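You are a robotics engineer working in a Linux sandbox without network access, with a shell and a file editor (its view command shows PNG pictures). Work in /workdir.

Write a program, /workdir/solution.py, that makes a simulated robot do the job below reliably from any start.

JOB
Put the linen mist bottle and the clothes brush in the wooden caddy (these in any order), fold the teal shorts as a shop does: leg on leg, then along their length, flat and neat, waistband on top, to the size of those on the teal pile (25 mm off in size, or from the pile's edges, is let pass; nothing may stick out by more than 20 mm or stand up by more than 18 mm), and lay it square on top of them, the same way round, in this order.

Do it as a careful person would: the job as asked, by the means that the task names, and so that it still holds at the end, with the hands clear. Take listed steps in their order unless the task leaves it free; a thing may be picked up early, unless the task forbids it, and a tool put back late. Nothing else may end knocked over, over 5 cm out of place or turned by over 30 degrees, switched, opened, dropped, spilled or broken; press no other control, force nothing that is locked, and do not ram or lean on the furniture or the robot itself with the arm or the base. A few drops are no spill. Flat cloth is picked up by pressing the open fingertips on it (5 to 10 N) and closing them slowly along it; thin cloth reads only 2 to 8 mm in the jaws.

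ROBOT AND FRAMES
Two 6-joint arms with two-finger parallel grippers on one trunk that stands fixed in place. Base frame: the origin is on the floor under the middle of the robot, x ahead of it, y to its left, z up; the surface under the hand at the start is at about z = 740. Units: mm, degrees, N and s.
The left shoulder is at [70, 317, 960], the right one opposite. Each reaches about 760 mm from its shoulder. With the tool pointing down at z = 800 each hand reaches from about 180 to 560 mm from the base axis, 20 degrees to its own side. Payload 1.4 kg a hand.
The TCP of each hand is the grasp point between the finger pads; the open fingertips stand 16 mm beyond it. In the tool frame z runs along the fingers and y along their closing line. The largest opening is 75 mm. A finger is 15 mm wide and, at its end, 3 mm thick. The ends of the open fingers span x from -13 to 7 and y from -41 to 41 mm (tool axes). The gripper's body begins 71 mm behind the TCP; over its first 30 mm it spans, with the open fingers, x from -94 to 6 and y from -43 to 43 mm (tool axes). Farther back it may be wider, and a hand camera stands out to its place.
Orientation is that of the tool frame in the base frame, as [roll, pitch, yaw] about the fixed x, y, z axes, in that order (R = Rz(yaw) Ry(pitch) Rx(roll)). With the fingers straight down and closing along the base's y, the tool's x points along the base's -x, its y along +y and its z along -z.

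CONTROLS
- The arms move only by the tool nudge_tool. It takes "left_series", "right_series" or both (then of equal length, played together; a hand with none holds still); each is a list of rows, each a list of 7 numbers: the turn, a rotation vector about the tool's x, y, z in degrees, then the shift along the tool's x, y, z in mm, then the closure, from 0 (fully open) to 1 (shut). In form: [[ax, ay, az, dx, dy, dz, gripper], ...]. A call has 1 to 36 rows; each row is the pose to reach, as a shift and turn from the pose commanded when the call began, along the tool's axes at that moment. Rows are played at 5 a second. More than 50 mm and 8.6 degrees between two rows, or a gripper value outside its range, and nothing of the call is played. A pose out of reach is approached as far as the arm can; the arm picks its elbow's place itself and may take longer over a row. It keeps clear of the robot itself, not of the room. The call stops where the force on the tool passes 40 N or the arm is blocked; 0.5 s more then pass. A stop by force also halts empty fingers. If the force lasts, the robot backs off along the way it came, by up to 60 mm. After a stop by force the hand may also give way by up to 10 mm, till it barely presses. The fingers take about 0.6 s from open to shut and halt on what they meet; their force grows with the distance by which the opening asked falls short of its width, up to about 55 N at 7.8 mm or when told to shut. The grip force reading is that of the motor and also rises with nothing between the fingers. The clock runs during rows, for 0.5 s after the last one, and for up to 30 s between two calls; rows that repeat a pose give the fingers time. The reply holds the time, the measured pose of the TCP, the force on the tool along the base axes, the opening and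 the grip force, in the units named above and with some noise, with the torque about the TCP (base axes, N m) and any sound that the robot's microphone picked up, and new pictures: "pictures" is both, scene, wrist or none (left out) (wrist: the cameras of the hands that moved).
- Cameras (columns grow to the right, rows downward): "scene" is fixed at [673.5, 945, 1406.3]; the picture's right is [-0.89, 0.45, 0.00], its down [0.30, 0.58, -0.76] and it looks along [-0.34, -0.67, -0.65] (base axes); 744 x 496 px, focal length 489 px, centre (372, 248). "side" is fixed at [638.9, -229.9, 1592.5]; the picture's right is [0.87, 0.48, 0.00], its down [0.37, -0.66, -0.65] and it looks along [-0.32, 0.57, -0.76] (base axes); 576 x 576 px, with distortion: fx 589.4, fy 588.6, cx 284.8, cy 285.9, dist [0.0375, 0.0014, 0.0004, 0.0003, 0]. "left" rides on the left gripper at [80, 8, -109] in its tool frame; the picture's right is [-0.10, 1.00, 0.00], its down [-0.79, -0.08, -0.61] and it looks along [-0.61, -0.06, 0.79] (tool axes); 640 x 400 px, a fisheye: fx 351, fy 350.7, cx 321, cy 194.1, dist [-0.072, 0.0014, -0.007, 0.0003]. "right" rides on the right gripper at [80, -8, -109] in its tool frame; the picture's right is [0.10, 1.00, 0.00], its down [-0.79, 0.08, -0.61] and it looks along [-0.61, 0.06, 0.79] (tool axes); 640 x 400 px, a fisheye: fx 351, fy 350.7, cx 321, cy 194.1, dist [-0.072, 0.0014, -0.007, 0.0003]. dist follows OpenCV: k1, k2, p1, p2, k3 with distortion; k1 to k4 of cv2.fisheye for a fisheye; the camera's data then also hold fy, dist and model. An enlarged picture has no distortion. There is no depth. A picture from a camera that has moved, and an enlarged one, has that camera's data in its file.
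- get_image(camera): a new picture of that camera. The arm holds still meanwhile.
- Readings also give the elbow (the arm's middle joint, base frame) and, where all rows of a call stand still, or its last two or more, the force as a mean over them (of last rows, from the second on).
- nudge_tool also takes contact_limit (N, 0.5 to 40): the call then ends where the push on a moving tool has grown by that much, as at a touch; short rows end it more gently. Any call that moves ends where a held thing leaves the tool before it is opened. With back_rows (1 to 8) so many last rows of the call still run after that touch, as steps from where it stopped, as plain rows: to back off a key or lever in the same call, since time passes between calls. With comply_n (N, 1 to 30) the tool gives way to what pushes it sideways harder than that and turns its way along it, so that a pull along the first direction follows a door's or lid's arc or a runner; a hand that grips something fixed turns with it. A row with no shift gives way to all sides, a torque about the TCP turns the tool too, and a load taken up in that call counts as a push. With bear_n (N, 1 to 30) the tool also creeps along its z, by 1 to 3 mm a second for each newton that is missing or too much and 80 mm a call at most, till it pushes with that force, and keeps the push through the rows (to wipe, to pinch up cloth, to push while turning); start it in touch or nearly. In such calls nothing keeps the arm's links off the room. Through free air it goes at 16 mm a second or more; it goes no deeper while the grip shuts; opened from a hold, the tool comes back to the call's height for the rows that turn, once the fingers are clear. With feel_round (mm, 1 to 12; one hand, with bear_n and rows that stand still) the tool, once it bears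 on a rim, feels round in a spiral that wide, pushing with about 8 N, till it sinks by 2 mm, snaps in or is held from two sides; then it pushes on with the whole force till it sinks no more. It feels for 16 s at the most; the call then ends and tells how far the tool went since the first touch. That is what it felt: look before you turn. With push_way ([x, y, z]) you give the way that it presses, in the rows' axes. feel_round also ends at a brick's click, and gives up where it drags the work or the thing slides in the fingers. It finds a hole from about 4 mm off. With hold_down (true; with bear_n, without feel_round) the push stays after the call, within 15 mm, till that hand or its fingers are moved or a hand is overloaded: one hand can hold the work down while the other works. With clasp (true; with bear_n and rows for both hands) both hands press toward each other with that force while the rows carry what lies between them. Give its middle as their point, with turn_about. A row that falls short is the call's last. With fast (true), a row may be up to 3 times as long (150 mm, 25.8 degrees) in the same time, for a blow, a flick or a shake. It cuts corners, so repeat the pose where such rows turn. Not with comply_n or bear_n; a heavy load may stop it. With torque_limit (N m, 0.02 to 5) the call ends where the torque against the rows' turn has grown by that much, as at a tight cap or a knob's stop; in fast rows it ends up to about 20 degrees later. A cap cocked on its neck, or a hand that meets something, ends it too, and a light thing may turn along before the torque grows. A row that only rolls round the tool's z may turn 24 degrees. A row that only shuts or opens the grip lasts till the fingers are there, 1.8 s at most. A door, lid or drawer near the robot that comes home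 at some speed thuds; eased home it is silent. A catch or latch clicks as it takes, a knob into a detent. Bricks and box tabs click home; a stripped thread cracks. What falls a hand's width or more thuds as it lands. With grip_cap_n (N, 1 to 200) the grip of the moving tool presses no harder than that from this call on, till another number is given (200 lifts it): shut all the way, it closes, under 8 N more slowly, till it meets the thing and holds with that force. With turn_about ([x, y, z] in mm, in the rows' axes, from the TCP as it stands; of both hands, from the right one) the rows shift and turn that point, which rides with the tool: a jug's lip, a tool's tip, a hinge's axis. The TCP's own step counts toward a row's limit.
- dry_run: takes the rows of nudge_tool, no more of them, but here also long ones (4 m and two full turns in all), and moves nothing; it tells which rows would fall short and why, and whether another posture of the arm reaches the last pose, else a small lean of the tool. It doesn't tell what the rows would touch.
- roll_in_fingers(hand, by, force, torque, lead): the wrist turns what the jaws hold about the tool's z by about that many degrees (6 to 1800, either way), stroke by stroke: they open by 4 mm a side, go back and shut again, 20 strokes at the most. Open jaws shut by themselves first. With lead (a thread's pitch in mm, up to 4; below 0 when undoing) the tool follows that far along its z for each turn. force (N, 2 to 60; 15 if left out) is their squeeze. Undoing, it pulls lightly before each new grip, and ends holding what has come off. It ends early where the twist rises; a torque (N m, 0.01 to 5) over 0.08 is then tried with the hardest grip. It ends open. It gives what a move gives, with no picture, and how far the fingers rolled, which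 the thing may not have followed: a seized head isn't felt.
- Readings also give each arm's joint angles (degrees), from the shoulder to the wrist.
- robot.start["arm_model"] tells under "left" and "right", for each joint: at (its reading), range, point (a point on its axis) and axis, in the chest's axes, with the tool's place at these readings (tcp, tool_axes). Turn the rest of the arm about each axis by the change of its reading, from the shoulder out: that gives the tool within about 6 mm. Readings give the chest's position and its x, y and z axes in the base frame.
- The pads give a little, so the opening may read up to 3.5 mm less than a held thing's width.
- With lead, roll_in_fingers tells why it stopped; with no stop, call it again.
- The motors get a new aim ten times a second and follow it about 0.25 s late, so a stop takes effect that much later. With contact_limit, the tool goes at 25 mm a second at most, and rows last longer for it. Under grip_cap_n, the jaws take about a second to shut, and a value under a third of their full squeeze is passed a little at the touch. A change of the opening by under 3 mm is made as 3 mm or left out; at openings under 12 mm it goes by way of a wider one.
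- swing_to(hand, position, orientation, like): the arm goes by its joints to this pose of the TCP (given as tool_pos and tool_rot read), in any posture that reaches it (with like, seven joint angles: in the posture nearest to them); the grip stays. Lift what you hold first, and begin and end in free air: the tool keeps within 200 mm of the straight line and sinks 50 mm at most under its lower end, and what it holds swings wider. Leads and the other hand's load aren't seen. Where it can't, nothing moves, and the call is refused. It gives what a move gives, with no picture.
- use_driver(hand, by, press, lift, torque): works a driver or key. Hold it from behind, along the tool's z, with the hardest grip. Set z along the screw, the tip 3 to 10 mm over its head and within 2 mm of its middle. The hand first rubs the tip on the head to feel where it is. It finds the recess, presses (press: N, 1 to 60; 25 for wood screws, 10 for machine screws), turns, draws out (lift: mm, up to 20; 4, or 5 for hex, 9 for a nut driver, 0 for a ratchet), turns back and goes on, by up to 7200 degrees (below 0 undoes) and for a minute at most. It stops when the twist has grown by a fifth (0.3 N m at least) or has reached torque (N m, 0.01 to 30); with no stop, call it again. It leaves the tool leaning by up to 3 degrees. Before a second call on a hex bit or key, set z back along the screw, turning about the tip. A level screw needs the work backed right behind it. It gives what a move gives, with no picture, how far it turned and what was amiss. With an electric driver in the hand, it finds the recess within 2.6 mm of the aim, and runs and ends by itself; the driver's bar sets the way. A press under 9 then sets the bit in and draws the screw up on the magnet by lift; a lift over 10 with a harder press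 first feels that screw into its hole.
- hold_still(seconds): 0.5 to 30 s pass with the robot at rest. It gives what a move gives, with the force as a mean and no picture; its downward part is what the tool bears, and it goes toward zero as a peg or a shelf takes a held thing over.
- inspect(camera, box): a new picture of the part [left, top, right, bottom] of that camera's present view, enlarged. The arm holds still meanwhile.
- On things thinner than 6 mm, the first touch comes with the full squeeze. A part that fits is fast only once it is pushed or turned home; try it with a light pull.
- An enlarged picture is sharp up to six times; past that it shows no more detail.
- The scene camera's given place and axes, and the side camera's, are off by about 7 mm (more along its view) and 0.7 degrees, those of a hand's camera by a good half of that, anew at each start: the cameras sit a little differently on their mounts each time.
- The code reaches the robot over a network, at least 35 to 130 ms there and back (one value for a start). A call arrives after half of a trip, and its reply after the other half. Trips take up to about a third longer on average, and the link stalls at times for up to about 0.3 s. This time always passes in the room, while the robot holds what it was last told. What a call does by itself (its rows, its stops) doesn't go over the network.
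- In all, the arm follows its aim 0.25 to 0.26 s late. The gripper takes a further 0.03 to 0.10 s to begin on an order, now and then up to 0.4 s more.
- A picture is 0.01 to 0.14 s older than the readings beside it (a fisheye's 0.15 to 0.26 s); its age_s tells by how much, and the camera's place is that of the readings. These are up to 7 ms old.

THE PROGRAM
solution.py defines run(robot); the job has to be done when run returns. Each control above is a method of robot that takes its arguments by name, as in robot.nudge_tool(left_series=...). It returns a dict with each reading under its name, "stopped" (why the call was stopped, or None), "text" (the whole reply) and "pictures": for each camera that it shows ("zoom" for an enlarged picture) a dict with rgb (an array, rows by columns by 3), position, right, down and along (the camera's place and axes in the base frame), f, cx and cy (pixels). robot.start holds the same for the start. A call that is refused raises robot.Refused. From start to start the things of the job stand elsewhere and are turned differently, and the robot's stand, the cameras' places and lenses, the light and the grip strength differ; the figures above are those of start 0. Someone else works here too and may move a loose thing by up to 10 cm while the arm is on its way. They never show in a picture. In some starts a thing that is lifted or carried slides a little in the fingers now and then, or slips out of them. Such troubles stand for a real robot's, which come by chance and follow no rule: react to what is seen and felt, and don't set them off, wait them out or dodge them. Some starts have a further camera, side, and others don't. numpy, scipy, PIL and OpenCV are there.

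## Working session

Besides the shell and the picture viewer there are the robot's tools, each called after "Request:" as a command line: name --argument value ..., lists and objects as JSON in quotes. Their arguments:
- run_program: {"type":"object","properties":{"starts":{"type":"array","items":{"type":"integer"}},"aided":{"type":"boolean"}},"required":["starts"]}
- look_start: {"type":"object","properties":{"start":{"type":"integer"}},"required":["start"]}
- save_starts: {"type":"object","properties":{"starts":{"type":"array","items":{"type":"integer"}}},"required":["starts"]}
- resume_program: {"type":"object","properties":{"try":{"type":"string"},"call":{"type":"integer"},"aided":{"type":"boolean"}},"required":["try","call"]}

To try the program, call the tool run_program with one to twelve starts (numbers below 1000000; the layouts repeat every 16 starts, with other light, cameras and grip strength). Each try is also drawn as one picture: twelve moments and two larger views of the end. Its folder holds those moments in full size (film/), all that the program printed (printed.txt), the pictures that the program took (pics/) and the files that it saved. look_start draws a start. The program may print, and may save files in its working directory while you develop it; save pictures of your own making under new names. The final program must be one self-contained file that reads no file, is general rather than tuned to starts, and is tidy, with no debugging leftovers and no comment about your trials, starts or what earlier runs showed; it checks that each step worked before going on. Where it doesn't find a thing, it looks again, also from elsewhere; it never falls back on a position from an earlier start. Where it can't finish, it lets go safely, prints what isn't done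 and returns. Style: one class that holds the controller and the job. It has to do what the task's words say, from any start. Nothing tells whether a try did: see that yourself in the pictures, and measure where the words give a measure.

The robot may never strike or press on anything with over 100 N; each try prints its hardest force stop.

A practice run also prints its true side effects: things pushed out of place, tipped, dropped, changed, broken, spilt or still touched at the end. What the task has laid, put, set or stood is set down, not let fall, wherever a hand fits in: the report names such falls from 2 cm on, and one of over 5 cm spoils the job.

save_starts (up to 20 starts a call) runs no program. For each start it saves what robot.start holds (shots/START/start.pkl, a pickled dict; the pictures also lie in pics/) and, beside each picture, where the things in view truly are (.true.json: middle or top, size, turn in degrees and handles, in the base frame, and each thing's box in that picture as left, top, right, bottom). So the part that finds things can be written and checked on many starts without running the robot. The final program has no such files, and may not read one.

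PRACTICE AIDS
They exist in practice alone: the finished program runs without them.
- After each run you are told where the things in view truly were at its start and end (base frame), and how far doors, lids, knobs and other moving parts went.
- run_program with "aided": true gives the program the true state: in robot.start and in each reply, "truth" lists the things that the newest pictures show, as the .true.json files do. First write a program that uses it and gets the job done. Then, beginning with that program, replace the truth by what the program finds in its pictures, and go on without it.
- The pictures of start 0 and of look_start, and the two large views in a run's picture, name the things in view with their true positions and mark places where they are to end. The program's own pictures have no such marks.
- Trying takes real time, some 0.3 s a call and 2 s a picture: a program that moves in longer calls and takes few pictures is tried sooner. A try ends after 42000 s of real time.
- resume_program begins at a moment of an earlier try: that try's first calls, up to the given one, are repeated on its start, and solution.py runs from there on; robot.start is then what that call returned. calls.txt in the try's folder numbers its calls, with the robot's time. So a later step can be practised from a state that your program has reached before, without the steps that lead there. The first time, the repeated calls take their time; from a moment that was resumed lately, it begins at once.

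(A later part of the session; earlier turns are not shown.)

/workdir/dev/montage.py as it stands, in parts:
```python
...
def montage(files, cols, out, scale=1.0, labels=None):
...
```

View /workdir/dev/m1.png

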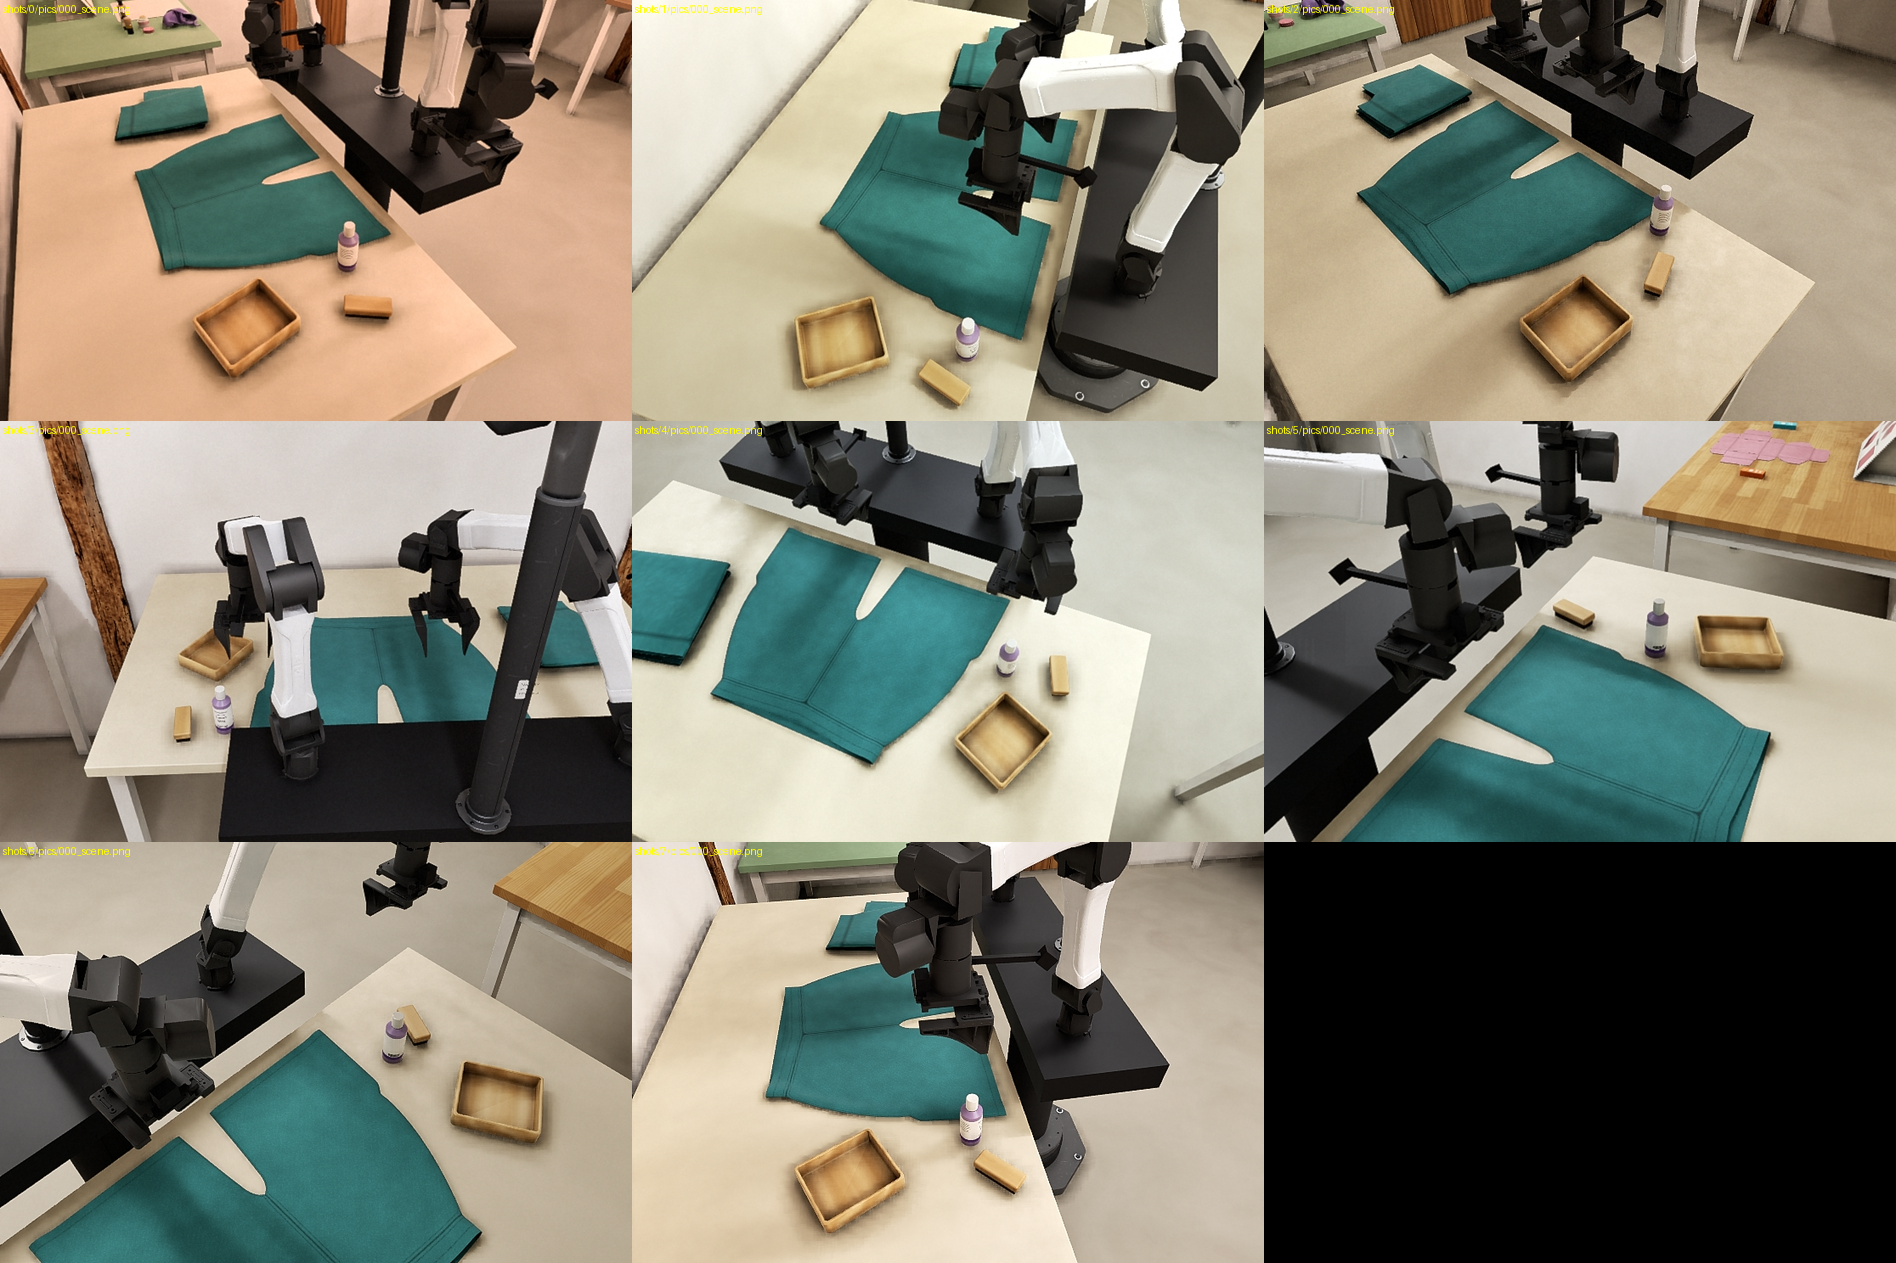

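View /workdir/dev/m2.png

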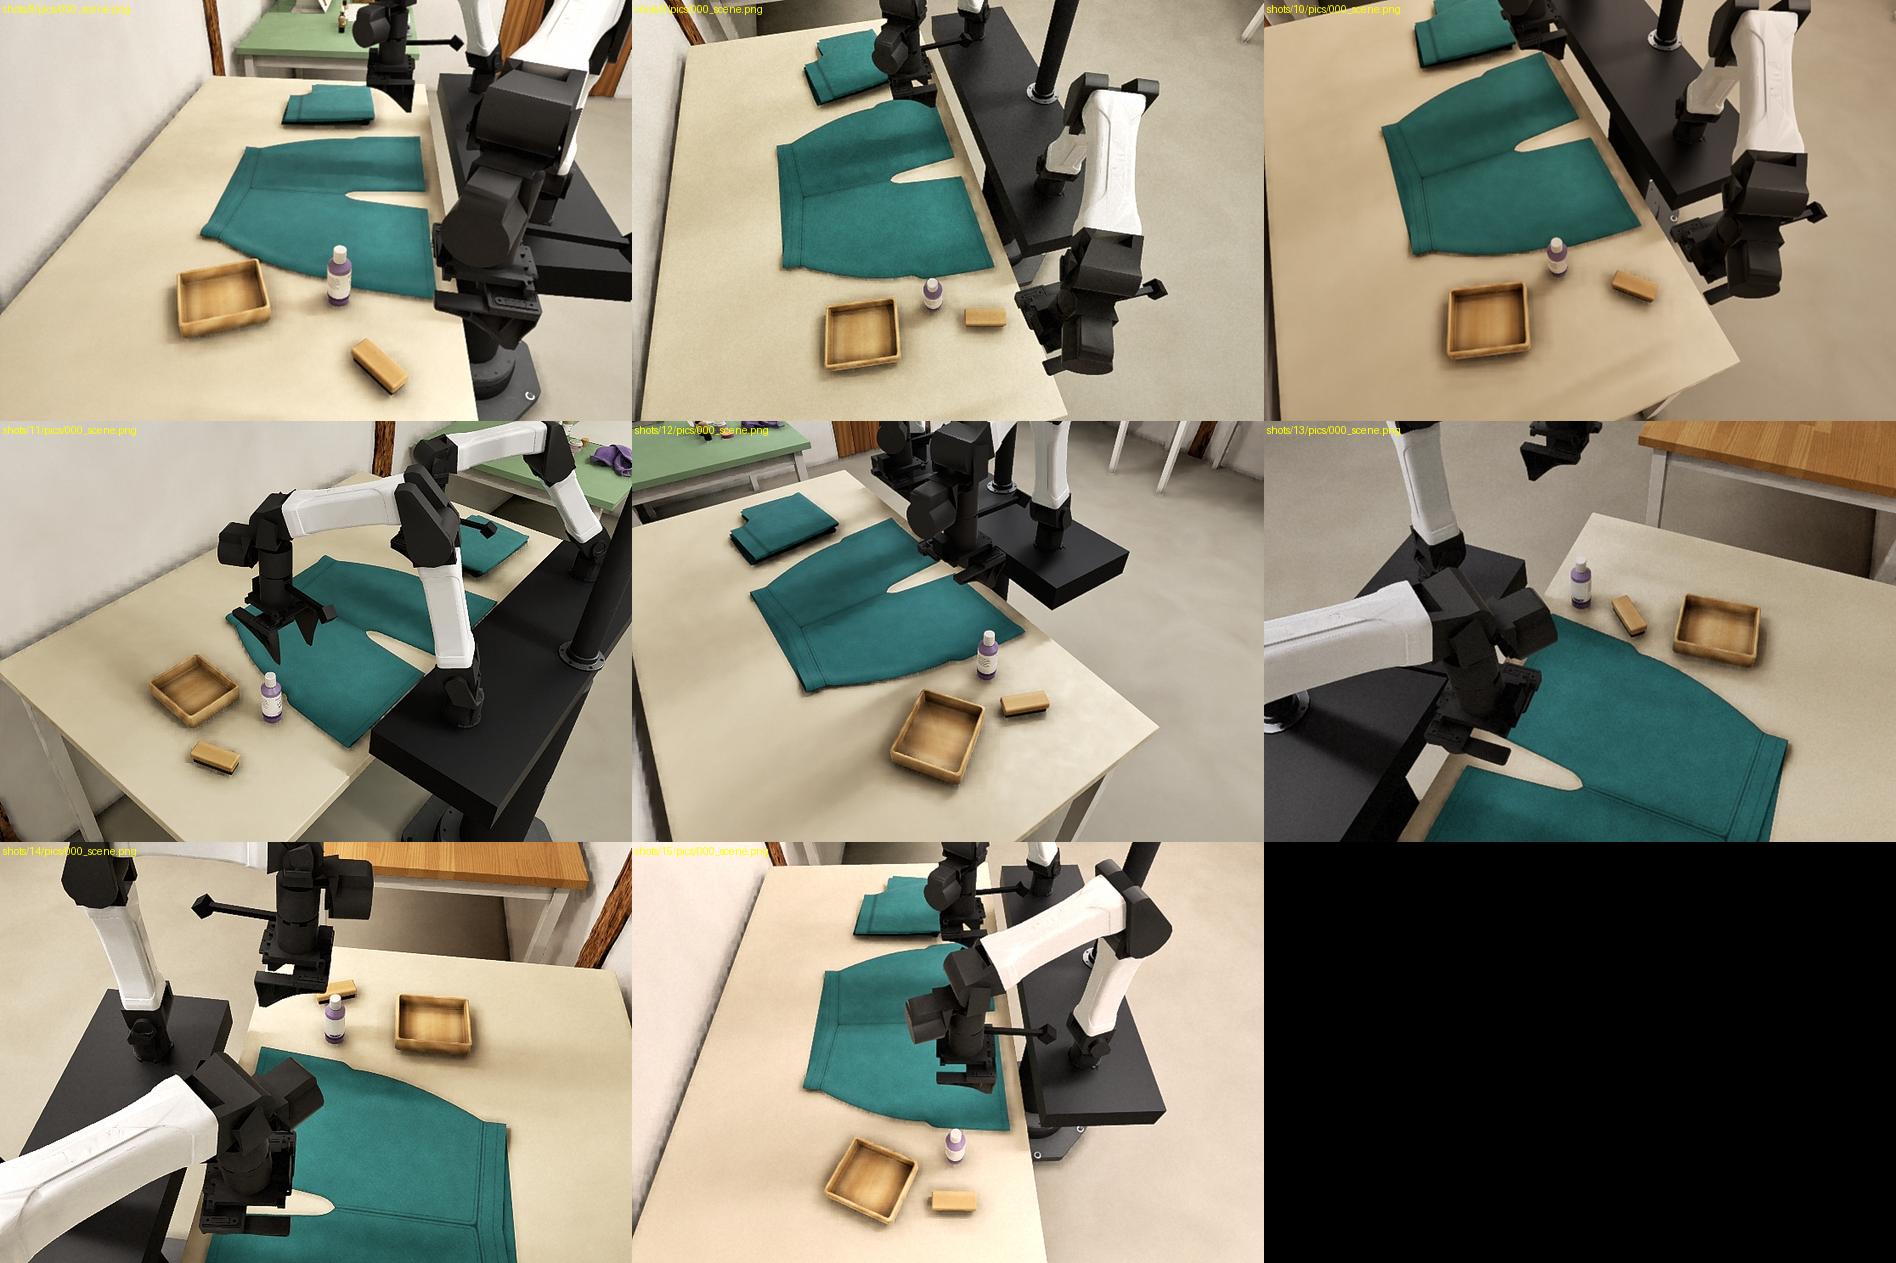

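```bash
cd /workdir; cat > dev/geo.py <<'EOF'
import numpy as np, cv2, pickle, json
def project(p, P):
    P=np.asarray(P,float); d=P-np.asarray(p['position'])
    x=d@np.asarray(p['right']); y=d@np.asarray(p['down']); z=d@np.asarray(p['along'])
    f=p['f']; fy=p.get('fy',f)
    if p.get('model')=='fisheye':
        r=np.hypot(x,y); th=np.arctan2(r,z); k=p['dist']
        td=th*(1+k[0]*th**2+k[1]*th**4+k[2]*th**6+k[3]*th**8)
        s=td/np.maximum(r,1e-9); u=x*s; v=y*s; ok=th<1.25
    else:
        ok=z>1; z=np.maximum(z,1); u=x/z; v=y/z
        if 'dist' in p:
            k1,k2,p1,p2,k3=p['dist']; r2=u*u+v*v; g=1+k1*r2+k2*r2**2+k3*r2**3
            ok=ok&(r2<2)
            u,v=u*g+2*p1*u*v+p2*(r2+2*u*u), v*g+p1*(r2+2*v*v)+2*p2*u*v
    return np.stack([np.where(ok,u*f+p['cx'],-1e4), np.where(ok,v*fy+p['cy'],-1e4)],-1)
def top(p, z=740, xr=(150,800), yr=(-650,700), s=1.0):
    # picture: up = +x, left = +y
    xs=np.arange(xr[1],xr[0],-s); ys=np.arange(yr[1],yr[0],-s)
    X,Y=np.meshgrid(xs,ys,indexing='ij')
    uv=project(p,np.stack([X,Y,np.full_like(X,z,dtype=float)],-1)).astype(np.float32)
    return cv2.remap(np.ascontiguousarray(p['rgb']),uv[...,0]-0.5,uv[...,1]-0.5,cv2.INTER_CUBIC)
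def grid(im,xr,yr,s,step=100):
    im=im.copy()
    for x in range(int(np.ceil(xr[0]/step))*step,int(xr[1]),step):
        r=int((xr[1]-x)/s); im[r,::4]=(255,0,0); cv2.putText(im,str(x),(2,r-2),0,0.4,(255,255,0),1)
    for y in range(int(np.ceil(yr[0]/step))*step,int(yr[1]),step):
        c=min(int((yr[1]-y)/s),im.shape[1]-1); im[::4,c]=(255,0,0); cv2.putText(im,str(y),(c+2,im.shape[0]-4),0,0.4,(255,255,0),1)
    return im
def load(i): return pickle.load(open(f'/workdir/shots/{i}/start.pkl','rb'))
def loadpic(f):
    from PIL import Image
    p=json.load(open(f.replace('.png','.json'))); p['rgb']=np.array(Image.open(f).convert('RGB')); return p
EOF
cd dev; python3 -c "
from geo import *; from montage import montage
ims=[];lab=[]
xr=(200,750);yr=(-700,-100)
for i in range(16):
    s=load(i)
    best=None
    for c in ['scene','side','right']:
        im=top(s['pictures'][c],760,xr,yr,1.3)
        sub=im[60:330,130:400].astype(int)
        sc=((sub[...,1]-sub[...,0])>25).sum()*(0.5 if c=='right' else 1)
        if best is None or sc>best[0]: best=(sc,im,c)
    ims.append(grid(best[1],xr,yr,1.3)); lab.append(f'{i} {best[2]}')
montage(ims,4,'m1.png',1,lab)
"
```

```text
(no output)
```

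View /workdir/dev/m1.png

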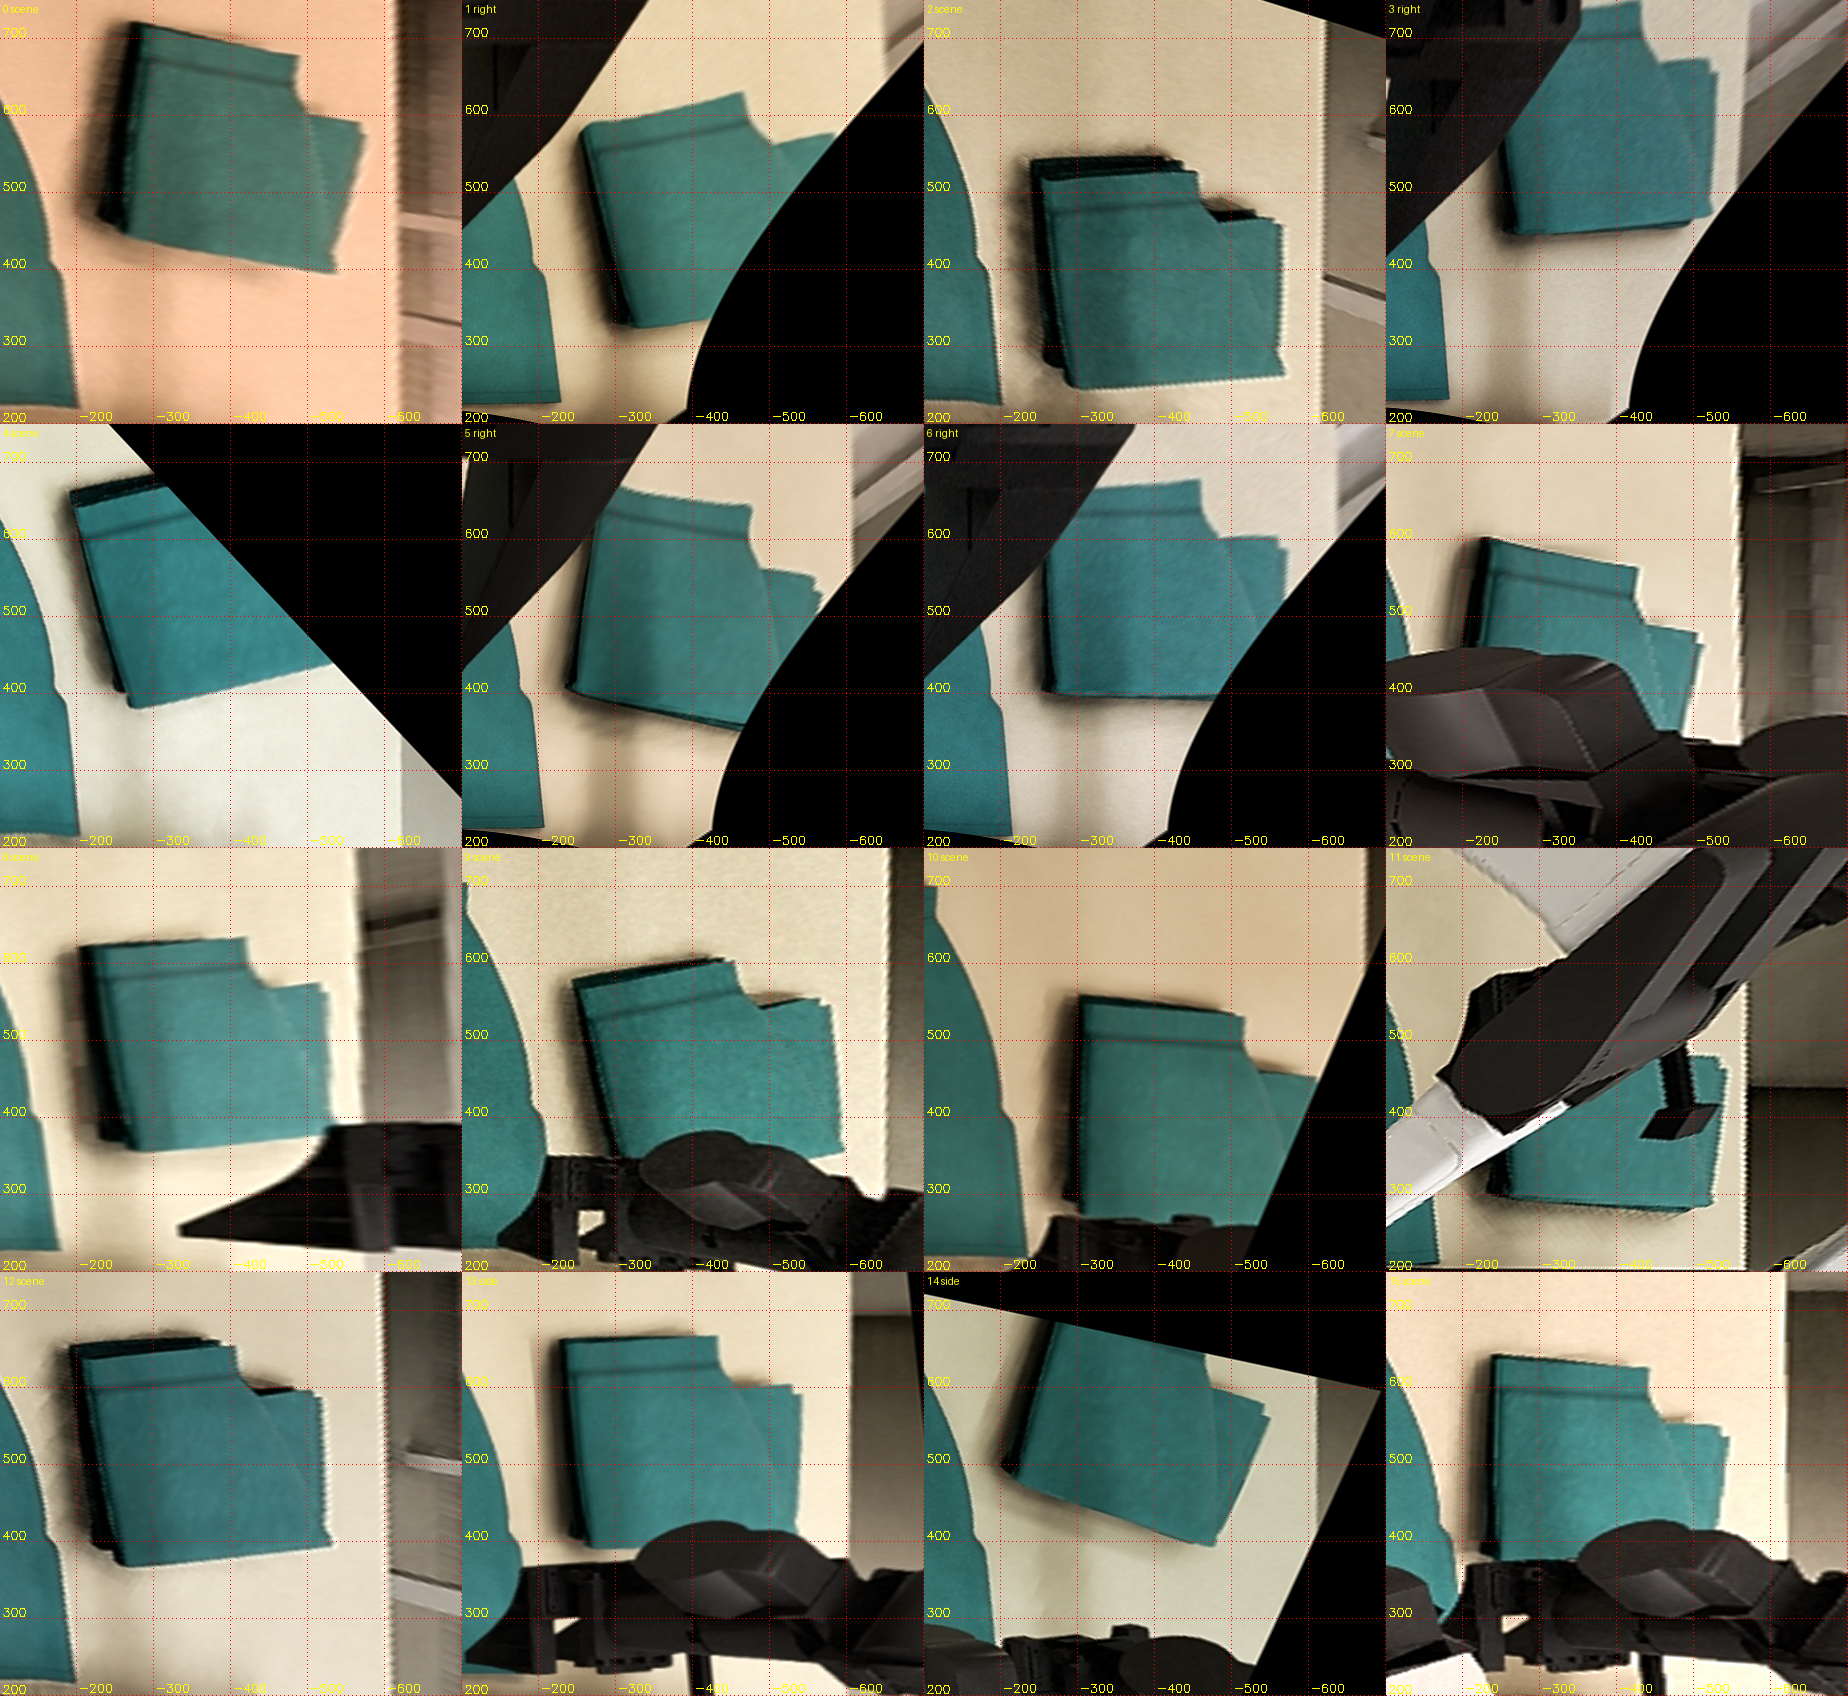

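Request:
look_start --start 2

```text
t: 0.0
left_tool_pos: [296.1, 315.9, 1018.2]
left_tool_rot: [-179.8, 0.5, 179.7]
left_contact_force: [0.3, 0.6, -0.5]
left_wrist_torque: [0.01, -0.02, 0.0]
left_finger_gap: 75.0
left_gripper_force: 0.0
left_joint angles: [-3.4, 1.9, 0.0, 94.0, 83.7, 89.8, -3.7]
left_elbow: [88.1, 302.0, 1224.1]
right_tool_pos: [272.9, 6.0, 953.1]
right_tool_rot: [-179.7, 0.1, -179.7]
right_contact_force: [-1.4, -1.0, -0.9]
right_wrist_torque: [-0.01, -0.02, 0.02]
right_finger_gap: 75.0
right_gripper_force: 0.0
right_joint angles: [50.1, 29.0, 0.0, 74.1, 77.1, 90.2, 49.8]
right_elbow: [155.1, -186.1, 1191.0]
chest position: [-0.2, -0.1, 959.8]
chest axes: [[1.0, 0.0, 0.0], [0.0, 1.0, 0.0], [0.0, 0.0, 1.0]]
pictures: runs/002_start2/pics/000_scene.png, runs/002_start2/pics/000_right.png, runs/002_start2/pics/000_left.png, runs/002_start2/pics/000_side.png
```

View /workdir/runs/002_start2/pics/000_scene.png

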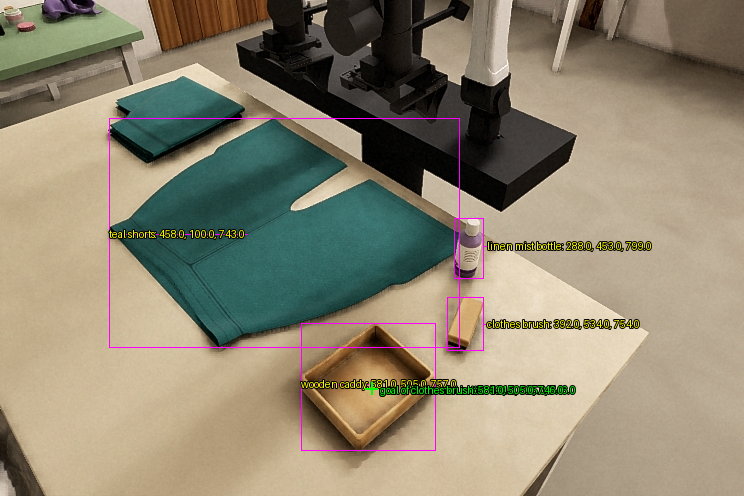

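```bash
cd /workdir/dev; python3 -c "
from geo import *; from montage import montage
xr=(150,800);yr=(-650,700)
ims=[grid(top(load(i)['pictures']['scene'],743,xr,yr,1.0),xr,yr,1.0) for i in (4,2)]
montage(ims,1,'m1.png',1)
"; python3 - <<'EOF'
import pickle
for i in range(16):
    s=pickle.load(open(f'/workdir/shots/{i}/start.pkl','rb'))
    print(i,{c:(p['position'].round().tolist(),p['rgb'].shape[:2],p['f']) for c,p in s['pictures'].items() if c in('scene','side')})
EOF
```

```text
0 {'scene': ([674.0, 945.0, 1406.0], (496, 744), 489.1), 'side': ([639.0, -230.0, 1592.0], (576, 576), 589.4)}
1 {'scene': ([221.0, 816.0, 1612.0], (496, 744), 587.0), 'side': ([-450.0, 371.0, 1847.0], (576, 576), 769.6)}
2 {'scene': ([872.0, 799.0, 1418.0], (496, 744), 523.5), 'side': ([-386.0, 946.0, 1615.0], (576, 576), 769.6)}
3 {'scene': ([-643.0, 284.0, 1662.0], (496, 744), 681.4), 'side': ([860.0, -260.0, 1453.0], (576, 576), 541.4)}
4 {'scene': ([855.0, 525.0, 1622.0], (496, 744), 522.9), 'side': ([726.0, -276.0, 1513.0], (576, 576), 573.1)}
5 {'scene': ([703.0, -431.0, 1411.0], (496, 744), 681.4), 'side': ([857.0, 498.0, 1661.0], (576, 576), 668.1)}
6 {'scene': ([764.0, -129.0, 1623.0], (496, 744), 681.4), 'side': ([816.0, 628.0, 1622.0], (576, 576), 600.2)}
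7 {'scene': ([426.0, 969.0, 1472.0], (496, 744), 535.1), 'side': ([545.0, -420.0, 1471.0], (576, 576), 769.6)}
8 {'scene': ([361.0, 1019.0, 1363.0], (496, 744), 550.0), 'side': ([866.0, -125.0, 1514.0], (576, 576), 499.4)}
9 {'scene': ([437.0, 775.0, 1616.0], (496, 744), 476.8), 'side': ([637.0, -115.0, 1616.0], (576, 576), 547.5)}
10 {'scene': ([542.0, 813.0, 1600.0], (496, 744), 521.0), 'side': ([820.0, -62.0, 1601.0], (576, 576), 505.7)}
11 {'scene': ([-192.0, 1016.0, 1636.0], (496, 744), 681.4), 'side': ([849.0, 59.0, 1601.0], (576, 576), 494.5)}
12 {'scene': ([757.0, 898.0, 1436.0], (496, 744), 501.2), 'side': ([-311.0, 368.0, 1436.0], (576, 576), 516.7)}
13 {'scene': ([556.0, -268.0, 1604.0], (496, 744), 675.6), 'side': ([334.0, 797.0, 1604.0], (576, 576), 683.1)}
14 {'scene': ([444.0, -242.0, 1600.0], (496, 744), 631.5), 'side': ([551.0, 773.0, 1599.0], (576, 576), 575.3)}
15 {'scene': ([378.0, 800.0, 1613.0], (496, 744), 494.4), 'side': ([876.0, 64.0, 1613.0], (576, 576), 521.9)}
```

View /workdir/dev/m1.png

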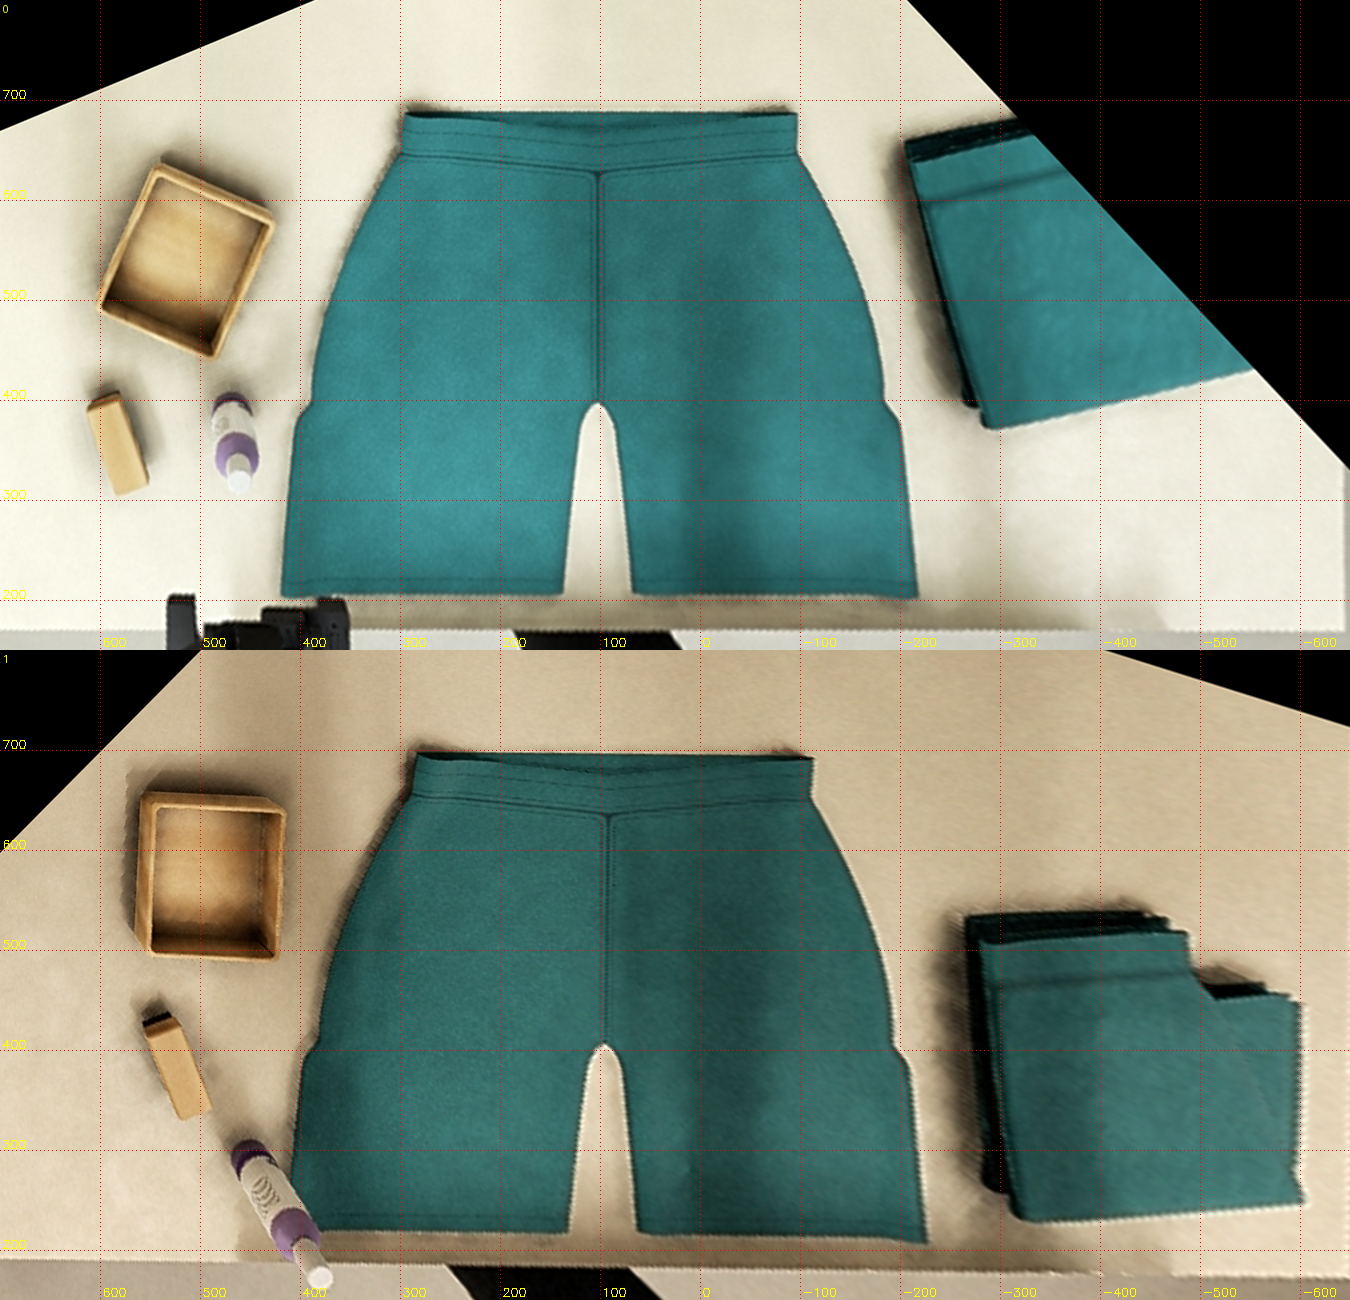

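```bash
cd /workdir/dev; cat > base.py <<'EOF'
import time, pickle
import numpy as np, cv2
from scipy.spatial.transform import Rotation as Rot, Slerp

DOWN = np.diag([-1.0, 1.0, -1.0])
def rotm(axis, deg):
    a = np.asarray(axis, float); return Rot.from_rotvec(a/np.linalg.norm(a)*np.radians(deg)).as_matrix()
def rpy(a): return Rot.from_euler('xyz', a, degrees=True).as_matrix()
def torpy(R): return Rot.from_matrix(R).as_euler('xyz', degrees=True)
def rvec(R): return Rot.from_matrix(R).as_rotvec(degrees=True)
def orient(yaw=0.0, lean=0.0, toward=None):
    """fingers down, turned by yaw, leaning so that the fingers point toward azimuth `toward`"""
    toward = yaw if toward is None else toward
    t = np.radians(toward)
    return rotm([np.sin(t), -np.cos(t), 0], lean) @ rotm([0, 0, 1], yaw) @ DOWN

class Arm:
    def __init__(self, model, chest=(0, 0, 960.0)):
        k = [0, 1, 3, 4, 5, 6]
        self.at = np.array(model['at'])[k]; self.rng = np.array(model['range'])[k]
        self.pt = np.array(model['point'])[k] + chest
        ax = np.array(model['axis'])[k]; self.ax = ax/np.linalg.norm(ax, axis=1, keepdims=True)
        self.tcp = np.array(model['tcp']) + chest
        u, _, vt = np.linalg.svd(np.array(model['tool_axes']).T); self.R = u@vt
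    def fk(self, q, jac=False):
        R = np.eye(3); t = np.zeros(3); A = []; P = []
        for a, p, d in zip(self.ax, self.pt, np.radians(q-self.at)):
            A.append(R@a); P.append(R@p+t)
            r = cv2.Rodrigues(a*d)[0]; t = R@(p-r@p)+t; R = R@r
        pos = R@self.tcp+t
        if not jac: return pos, R@self.R
        A = np.array(A); P = np.array(P)
        return pos, R@self.R, np.vstack([np.cross(A, pos-P).T, A.T]), P
    def ik(self, pos, R, q0=None, margin=2.0):
        if q0 is None:
            az = np.degrees(np.arctan2(*(pos-self.pt[0])[1::-1]))
            q0 = np.array([az*self.ax[0, 2], 50, 70, 50, 90, 0.0])
        q = np.array(q0, float)
        for _ in range(60):
            p, r, J, _ = self.fk(q, True)
            e = np.r_[pos-p, 200*cv2.Rodrigues(R@r.T)[0].ravel()]; J[3:] *= 200
            if np.linalg.norm(e) < 0.2: break
            dq = np.degrees(np.linalg.solve(J.T@J+100*np.eye(6), J.T@e))
            dq *= min(1, 20/np.abs(dq).max())
            q = np.clip(q+dq, self.rng[:, 0]+margin, self.rng[:, 1]-margin)
        return q, np.linalg.norm(e)

class Base:
    def __init__(self, robot):
        self.robot = robot; self.r = robot.start; self.log = []
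        self.cmd = {h: self.pose(h) for h in ('left', 'right')}
        self.grip = {h: (0.0 if self.r[h+'_finger_gap'] > 70 else 1.0) for h in self.cmd}
        self.w0 = time.time()
    def pose(self, h): return np.array(self.r[h+'_tool_pos'], float), rpy(self.r[h+'_tool_rot'])
    def take(self, r, tag=''):
        self.r = r
        self.log.append((tag, {k: v for k, v in r.items() if k != 'pictures'}, {h: (c[0].copy(), c[1].copy()) for h, c in self.cmd.items()}))
        return r
    def show(self, tag, hands=('left', 'right')):
        for h in hands:
            p, R = self.pose(h); c, C = self.cmd[h]
            print(f"{tag} t={self.r['t']:.1f} {h[0]} pos {p.round(1)} err {(p-c).round(1)} rerr {rvec(R@C.T).round(1)} F {self.r[h+'_contact_force']} gap {self.r[h+'_finger_gap']} gf {self.r[h+'_gripper_force']}", self.r['stopped'] or '')
    def play(self, paths, **kw):
        """paths: hand -> list of (pos, R, grip), one per row"""
        n = max(len(p) for p in paths.values())
        paths = {h: p+[p[-1]]*(n-len(p)) for h, p in paths.items()}
        pics = kw.pop('pictures', None)
        for i in range(0, n, 36):
            args = dict(kw)
            if pics and i+36 >= n: args['pictures'] = pics
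            for h, path in paths.items():
                c, C = self.cmd[h]
                args[h+'_series'] = [[*map(float, rvec(C.T@R)), *map(float, C.T@(p-c)), float(g)] for p, R, g in path[i:i+36]]
            r = self.robot.nudge_tool(**args)
            for h, path in paths.items():
                p, R, g = path[i:i+36][-1]; self.cmd[h] = (np.array(p, float), R); self.grip[h] = g
            self.take(r, 'play')
            if r['stopped']: break
        return r
    def line(self, h, pos=None, R=None, grip=None, speed=150, start=None, n=None):
        c, C, g = start or (*self.cmd[h], self.grip[h])
        pos = c if pos is None else np.array(pos, float); R = C if R is None else R; grip = g if grip is None else grip
        v = rvec(C.T@R)
        n = n or int(max(1, np.ceil(np.linalg.norm(pos-c)/(speed/5)), np.ceil(np.linalg.norm(v)/7)))
        return [(c+(pos-c)*k/n, C@Rot.from_rotvec(v*k/n, degrees=True).as_matrix(), g+(grip-g)*k/n) for k in range(1, n+1)]
    def go(self, h, pos=None, R=None, grip=None, speed=150, n=None, **kw):
        return self.play({h: self.line(h, pos, R, grip, speed, n=n)}, **kw)
    def swing(self, h, pos, R):
        r = self.robot.swing_to(hand=h, position=list(map(float, pos)), orientation=list(map(float, torpy(R))))
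        self.cmd[h] = (np.array(pos, float), R); return self.take(r, 'swing')
    def pic(self, cam): return self.take(self.robot.get_image(camera=cam), 'pic '+cam)['pictures'][cam]
    def save(self): pickle.dump(self.log, open('log.pkl', 'wb'))
EOF
cat > e1.py <<'EOF'
def run(robot):
    np.set_printoptions(suppress=True)
    j = Base(robot)
    print(robot.start.get('truth'))
    r = robot.dry_run(left_series=[[0,0,0,-700,0,100,0]]); print(r['text']); print([k for k in r])
    r = j.swing('left', [330, 300, 950], orient(0)); print(r['text']); j.show('swing')
    j.pic('left')
    j.swing('right', [330, -350, 1000], orient(0)); j.show('swing'); j.pic('right')
    for p, R in [([450, 250, 900], orient(0)), ([300, 200, 850], orient(0)), ([550, 200, 900], orient(0, 20)), ([450, 250, 900], orient(0)), ([450, 250, 900], orient(60)), ([450, 250, 900], orient(-60)), ([650, 200, 850], orient(0, 40)), ([450, 0, 900], orient(-30, 20)), ([300, 350, 950], orient(0))]:
        j.go('left', p, R, pictures='wrist'); j.show('go', ['left'])
    for p, R in [([400, -350, 950], orient(0)), ([450, -100, 900], orient(0, 10)), ([300, -50, 900], orient(0)), ([600, -100, 900], orient(20, 35)), ([450, -400, 900], orient(0, 0))]:
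        j.go('right', p, R, pictures='wrist'); j.show('go', ['right'])
    print(j.r['text'])
    j.save(); print('wall', time.time()-j.w0)
EOF
cat > mk.sh <<'EOF'
#!/bin/bash
cd /workdir/dev; cat "$@" > ../solution.py
EOF
chmod +x mk.sh; ./mk.sh base.py e1.py; python3 -c "
from base import *; from geo import load
s=load(0)
a=Arm(s['arm_model']['left'])
for i in (1,2,6):
    t=load(i); q=np.array(t['left_joint angles'])[[0,1,3,4,5,6]]
    p,R=a.fk(q); print(p,t['left_tool_pos'],torpy(R),t['left_tool_rot'])
for z in (750,850,950,1050,1100):
    out=[]
    for r in range(200,780,40):
        ok=[l for l in range(-20,91,5) if (lambda qe: qe[1]<1 and qe[0][2]>15)(a.ik(np.array([60+r,300,z]),orient(0,l)))]
        out.append(f'{r}:{ok[0]}..{ok[-1]}' if ok else f'{r}:-')
    print(z,' '.join(out))
"
```

```text
[273.5555155  285.65204604 952.51400141] [274.1, 285.8, 952.5] [1.79705729e+02 2.39629834e-02 1.79795940e+02] [179.7, 0.1, 179.8]
[ 295.89550375  316.20368555 1017.75729281] [296.1, 315.9, 1018.2] [-179.82200918    0.41982065  179.69588655] [-179.8, 0.5, 179.7]
[186.42183176 630.12056905 954.00438767] [186.3, 630.1, 953.6] [ 179.31929831   -0.20226541 -179.70061176] [179.4, -0.3, -179.7]
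750 200:-20..30 240:-20..40 280:-20..50 320:-20..55 360:-20..60 400:-20..65 440:-10..70 480:0..75 520:10..80 560:20..85 600:30..90 640:40..90 680:50..90 720:65..90 760:-
850 200:-20..45 240:-20..50 280:-20..55 320:-20..65 360:-20..75 400:-10..75 440:-5..80 480:5..80 520:15..85 560:20..90 600:30..90 640:40..90 680:50..90 720:60..90 760:80..90
950 200:-20..65 240:-20..75 280:-15..75 320:-10..80 360:-5..90 400:0..90 440:5..90 480:15..90 520:20..90 560:30..90 600:40..90 640:50..90 680:55..90 720:70..90 760:85..90
1050 200:10..80 240:10..90 280:10..90 320:10..90 360:15..90 400:15..90 440:20..90 480:30..90 520:35..90 560:45..90 600:50..90 640:60..90 680:65..90 720:80..90 760:-
1100 200:25..90 240:20..90 280:20..90 320:20..90 360:25..90 400:25..90 440:30..90 480:35..90 520:45..90 560:50..90 600:55..90 640:65..90 680:75..90 720:85..90 760:-
```

Request:
run_program --starts '[4]' --aided true

```text
start 4: the program ran to its end; ended at 37 s after 19 calls; force stops 0; side effects: none; picture: runs/003_start4/film.png
truly, at the start (base frame, mm): linen mist bottle middle [400.0, 465.0, 799.0], turned -82.0 degrees; wooden caddy top [556.0, 512.0, 746.0], turned -114.0 degrees; clothes brush middle [377.0, 578.0, 754.0], turned 20.0 degrees; teal shorts middle [458.0, 100.0, 743.0], its own corners (two of the hem, then the upper outer ends) [[220.0, 417.0, 746.0], [220.0, -217.0, 746.0], [700.0, -98.0, 747.0], [699.0, 295.0, 751.0]], the middle of its top edge [700.0, 100.0, 742.0], 100% lying open; wooden caddy middle [556.0, 512.0, 757.0], turned -114.0 degrees
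truly, at the end (base frame, mm): linen mist bottle middle [400.0, 465.0, 799.0], turned -82.0 degrees; wooden caddy top [556.0, 512.0, 746.0], turned -114.0 degrees; clothes brush middle [377.0, 578.0, 754.0], turned 20.0 degrees; teal shorts middle [458.0, 100.0, 743.0], its own corners (two of the hem, then the upper outer ends) [[220.0, 417.0, 746.0], [220.0, -217.0, 746.0], [700.0, -98.0, 747.0], [699.0, 295.0, 751.0]], the middle of its top edge [700.0, 100.0, 742.0], 100% lying open; folded teal shorts middle [560.0, -382.0, 764.0], turned -76.0 degrees; folded teal shorts middle [556.0, -387.0, 748.0], turned -78.0 degrees; wooden caddy middle [556.0, 512.0, 757.0], turned -114.0 degrees
1.5 -351.   999.6] err [ 1.5 -1.  -0.4] rerr [-0.3 -0.2 -0.3] F [6.1, -0.2, 1.4] gap 74.9 gf 0.0 
go t=4.5 l pos [451.6 250.2 901.4] err [1.6 0.2 1.4] rerr [-0.3 -0.4 -0.3] F [-8.9, 1.9, -1.9] gap 74.9 gf 0.1 
go t=6.3 l pos [298.1 199.4 849.8] err [-1.9 -0.6 -0.2] rerr [-0.3  0.2 -0.3] F [5.1, -1.3, 0.2] gap 74.9 gf 0.0 
go t=8.7 l pos [550.1 197.9 902. ] err [ 0.1 -2.1  2. ] rerr [-0.5 -0.1  0.3] F [5.8, -1.6, 0.6] gap 74.9 gf 0.2 
go t=10.3 l pos [450.5 250.  900.2] err [0.5 0.  0.2] rerr [0.1 0.  0.2] F [-8.1, 1.0, -1.9] gap 74.9 gf 0.1 
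go t=12.7 l pos [449.  250.1 899.7] err [-1.   0.1 -0.3] rerr [ 0.1  0.2 -0.5] F [7.7, -0.1, 0.1] gap 74.9 gf 0.0 
go t=16.9 l pos [449.6 249.9 899.3] err [-0.4 -0.1 -0.7] rerr [0.1 0.4 0.7] F [6.8, -2.0, 2.0] gap 74.9 gf 0.2 
go t=19.7 l pos [649.4 199.8 851.6] err [-0.6 -0.2  1.6] rerr [ 0.2  0.1 -0.4] F [-11.2, 2.0, 0.9] gap 74.9 gf 0.1 
go t=22.4 l pos [451.5  -0.2 900.8] err [ 1.5 -0.2  0.8] rerr [-0.1 -0.4 -0.1] F [-1.3, 0.6, 0.0] gap 74.9 gf 0.1 
go t=25.6 l pos [301.3 350.1 948.3] err [ 1.3  0.1 -1.7] rerr [-0.3 -0.1  0.2] F [1.6, -1.1, -0.1] gap 74.9 gf 0.0 
go t=26.8 r pos [ 398.7 -351.7  950.8] err [-1.3 -1.7  0.8] rerr [-0.1  0.2  0.1] F [-8.1, 1.6, -2.9] gap 74.9 gf 0.0 
go t=29.4 r pos [450.2 -99.3 899.5] err [ 0.2  0.7 -0.5] rerr [0.3 0.  0.3] F [-7.2, -3.8, -1.8] gap 74.9 gf 0.1 
go t=31.2 r pos [302.1 -49.7 897.6] err [ 2.1  0.3 -2.4] rerr [-0.2 -0.3  0.1] F [5.9, 5.2, -0.4] gap 74.9 gf 0.0 
go t=34.0 r pos [ 599.  -102.2  900.4] err [-1.  -2.2  0.4] rerr [-0.2  0.3 -0.5] F [-11.2, -3.7, -0.6] gap 74.9 gf 0.0 
go t=37.0 r pos [ 452.2 -398.5  898.1] err [ 2.2  1.5 -1.9] rerr [ 0.2 -0.4 -0.1] F [-3.8, 2.2, -0.3] gap 74.9 gf 0.0 
t: 37.0
left_tool_pos: [301.4, 350.2, 948.4]
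left_tool_rot: [-179.7, 0.2, -179.8]
left_contact_force: [0.9, -0.9, -0.5]
left_wrist_torque: [-0.03, 0.0, 0.0]
left_finger_gap: 74.9
left_gripper_force: 0.1
left_joint angles: [-10.1, 4.2, 0.0, 107.4, 68.3, 89.7, -9.9]
left_elbow: [99.0, 307.0, 1223.0]
right_tool_pos: [452.2, -398.5, 898.1]
right_tool_rot: [179.8, 0.4, 179.9]
right_contact_force: [-3.8, 2.2, -0.3]
right_wrist_torque: [0.08, -0.01, -0.05]
right_finger_gap: 74.9
right_gripper_force: 0.0
right_joint angles: [-12.8, 41.3, 0.0, 66.9, 71.5, 89.8, -12.7]
right_elbow: [249.1, -343.1, 1158.0]
right joints allow a turn about the tool's z of: [130.0, -100.0]
chest position: [0.1, 0.1, 959.9]
chest axes: [[1.0, 0.0, 0.0], [0.0, 1.0, 0.0], [0.0, 0.0, 1.0]]
wall 32.676292181015015
```

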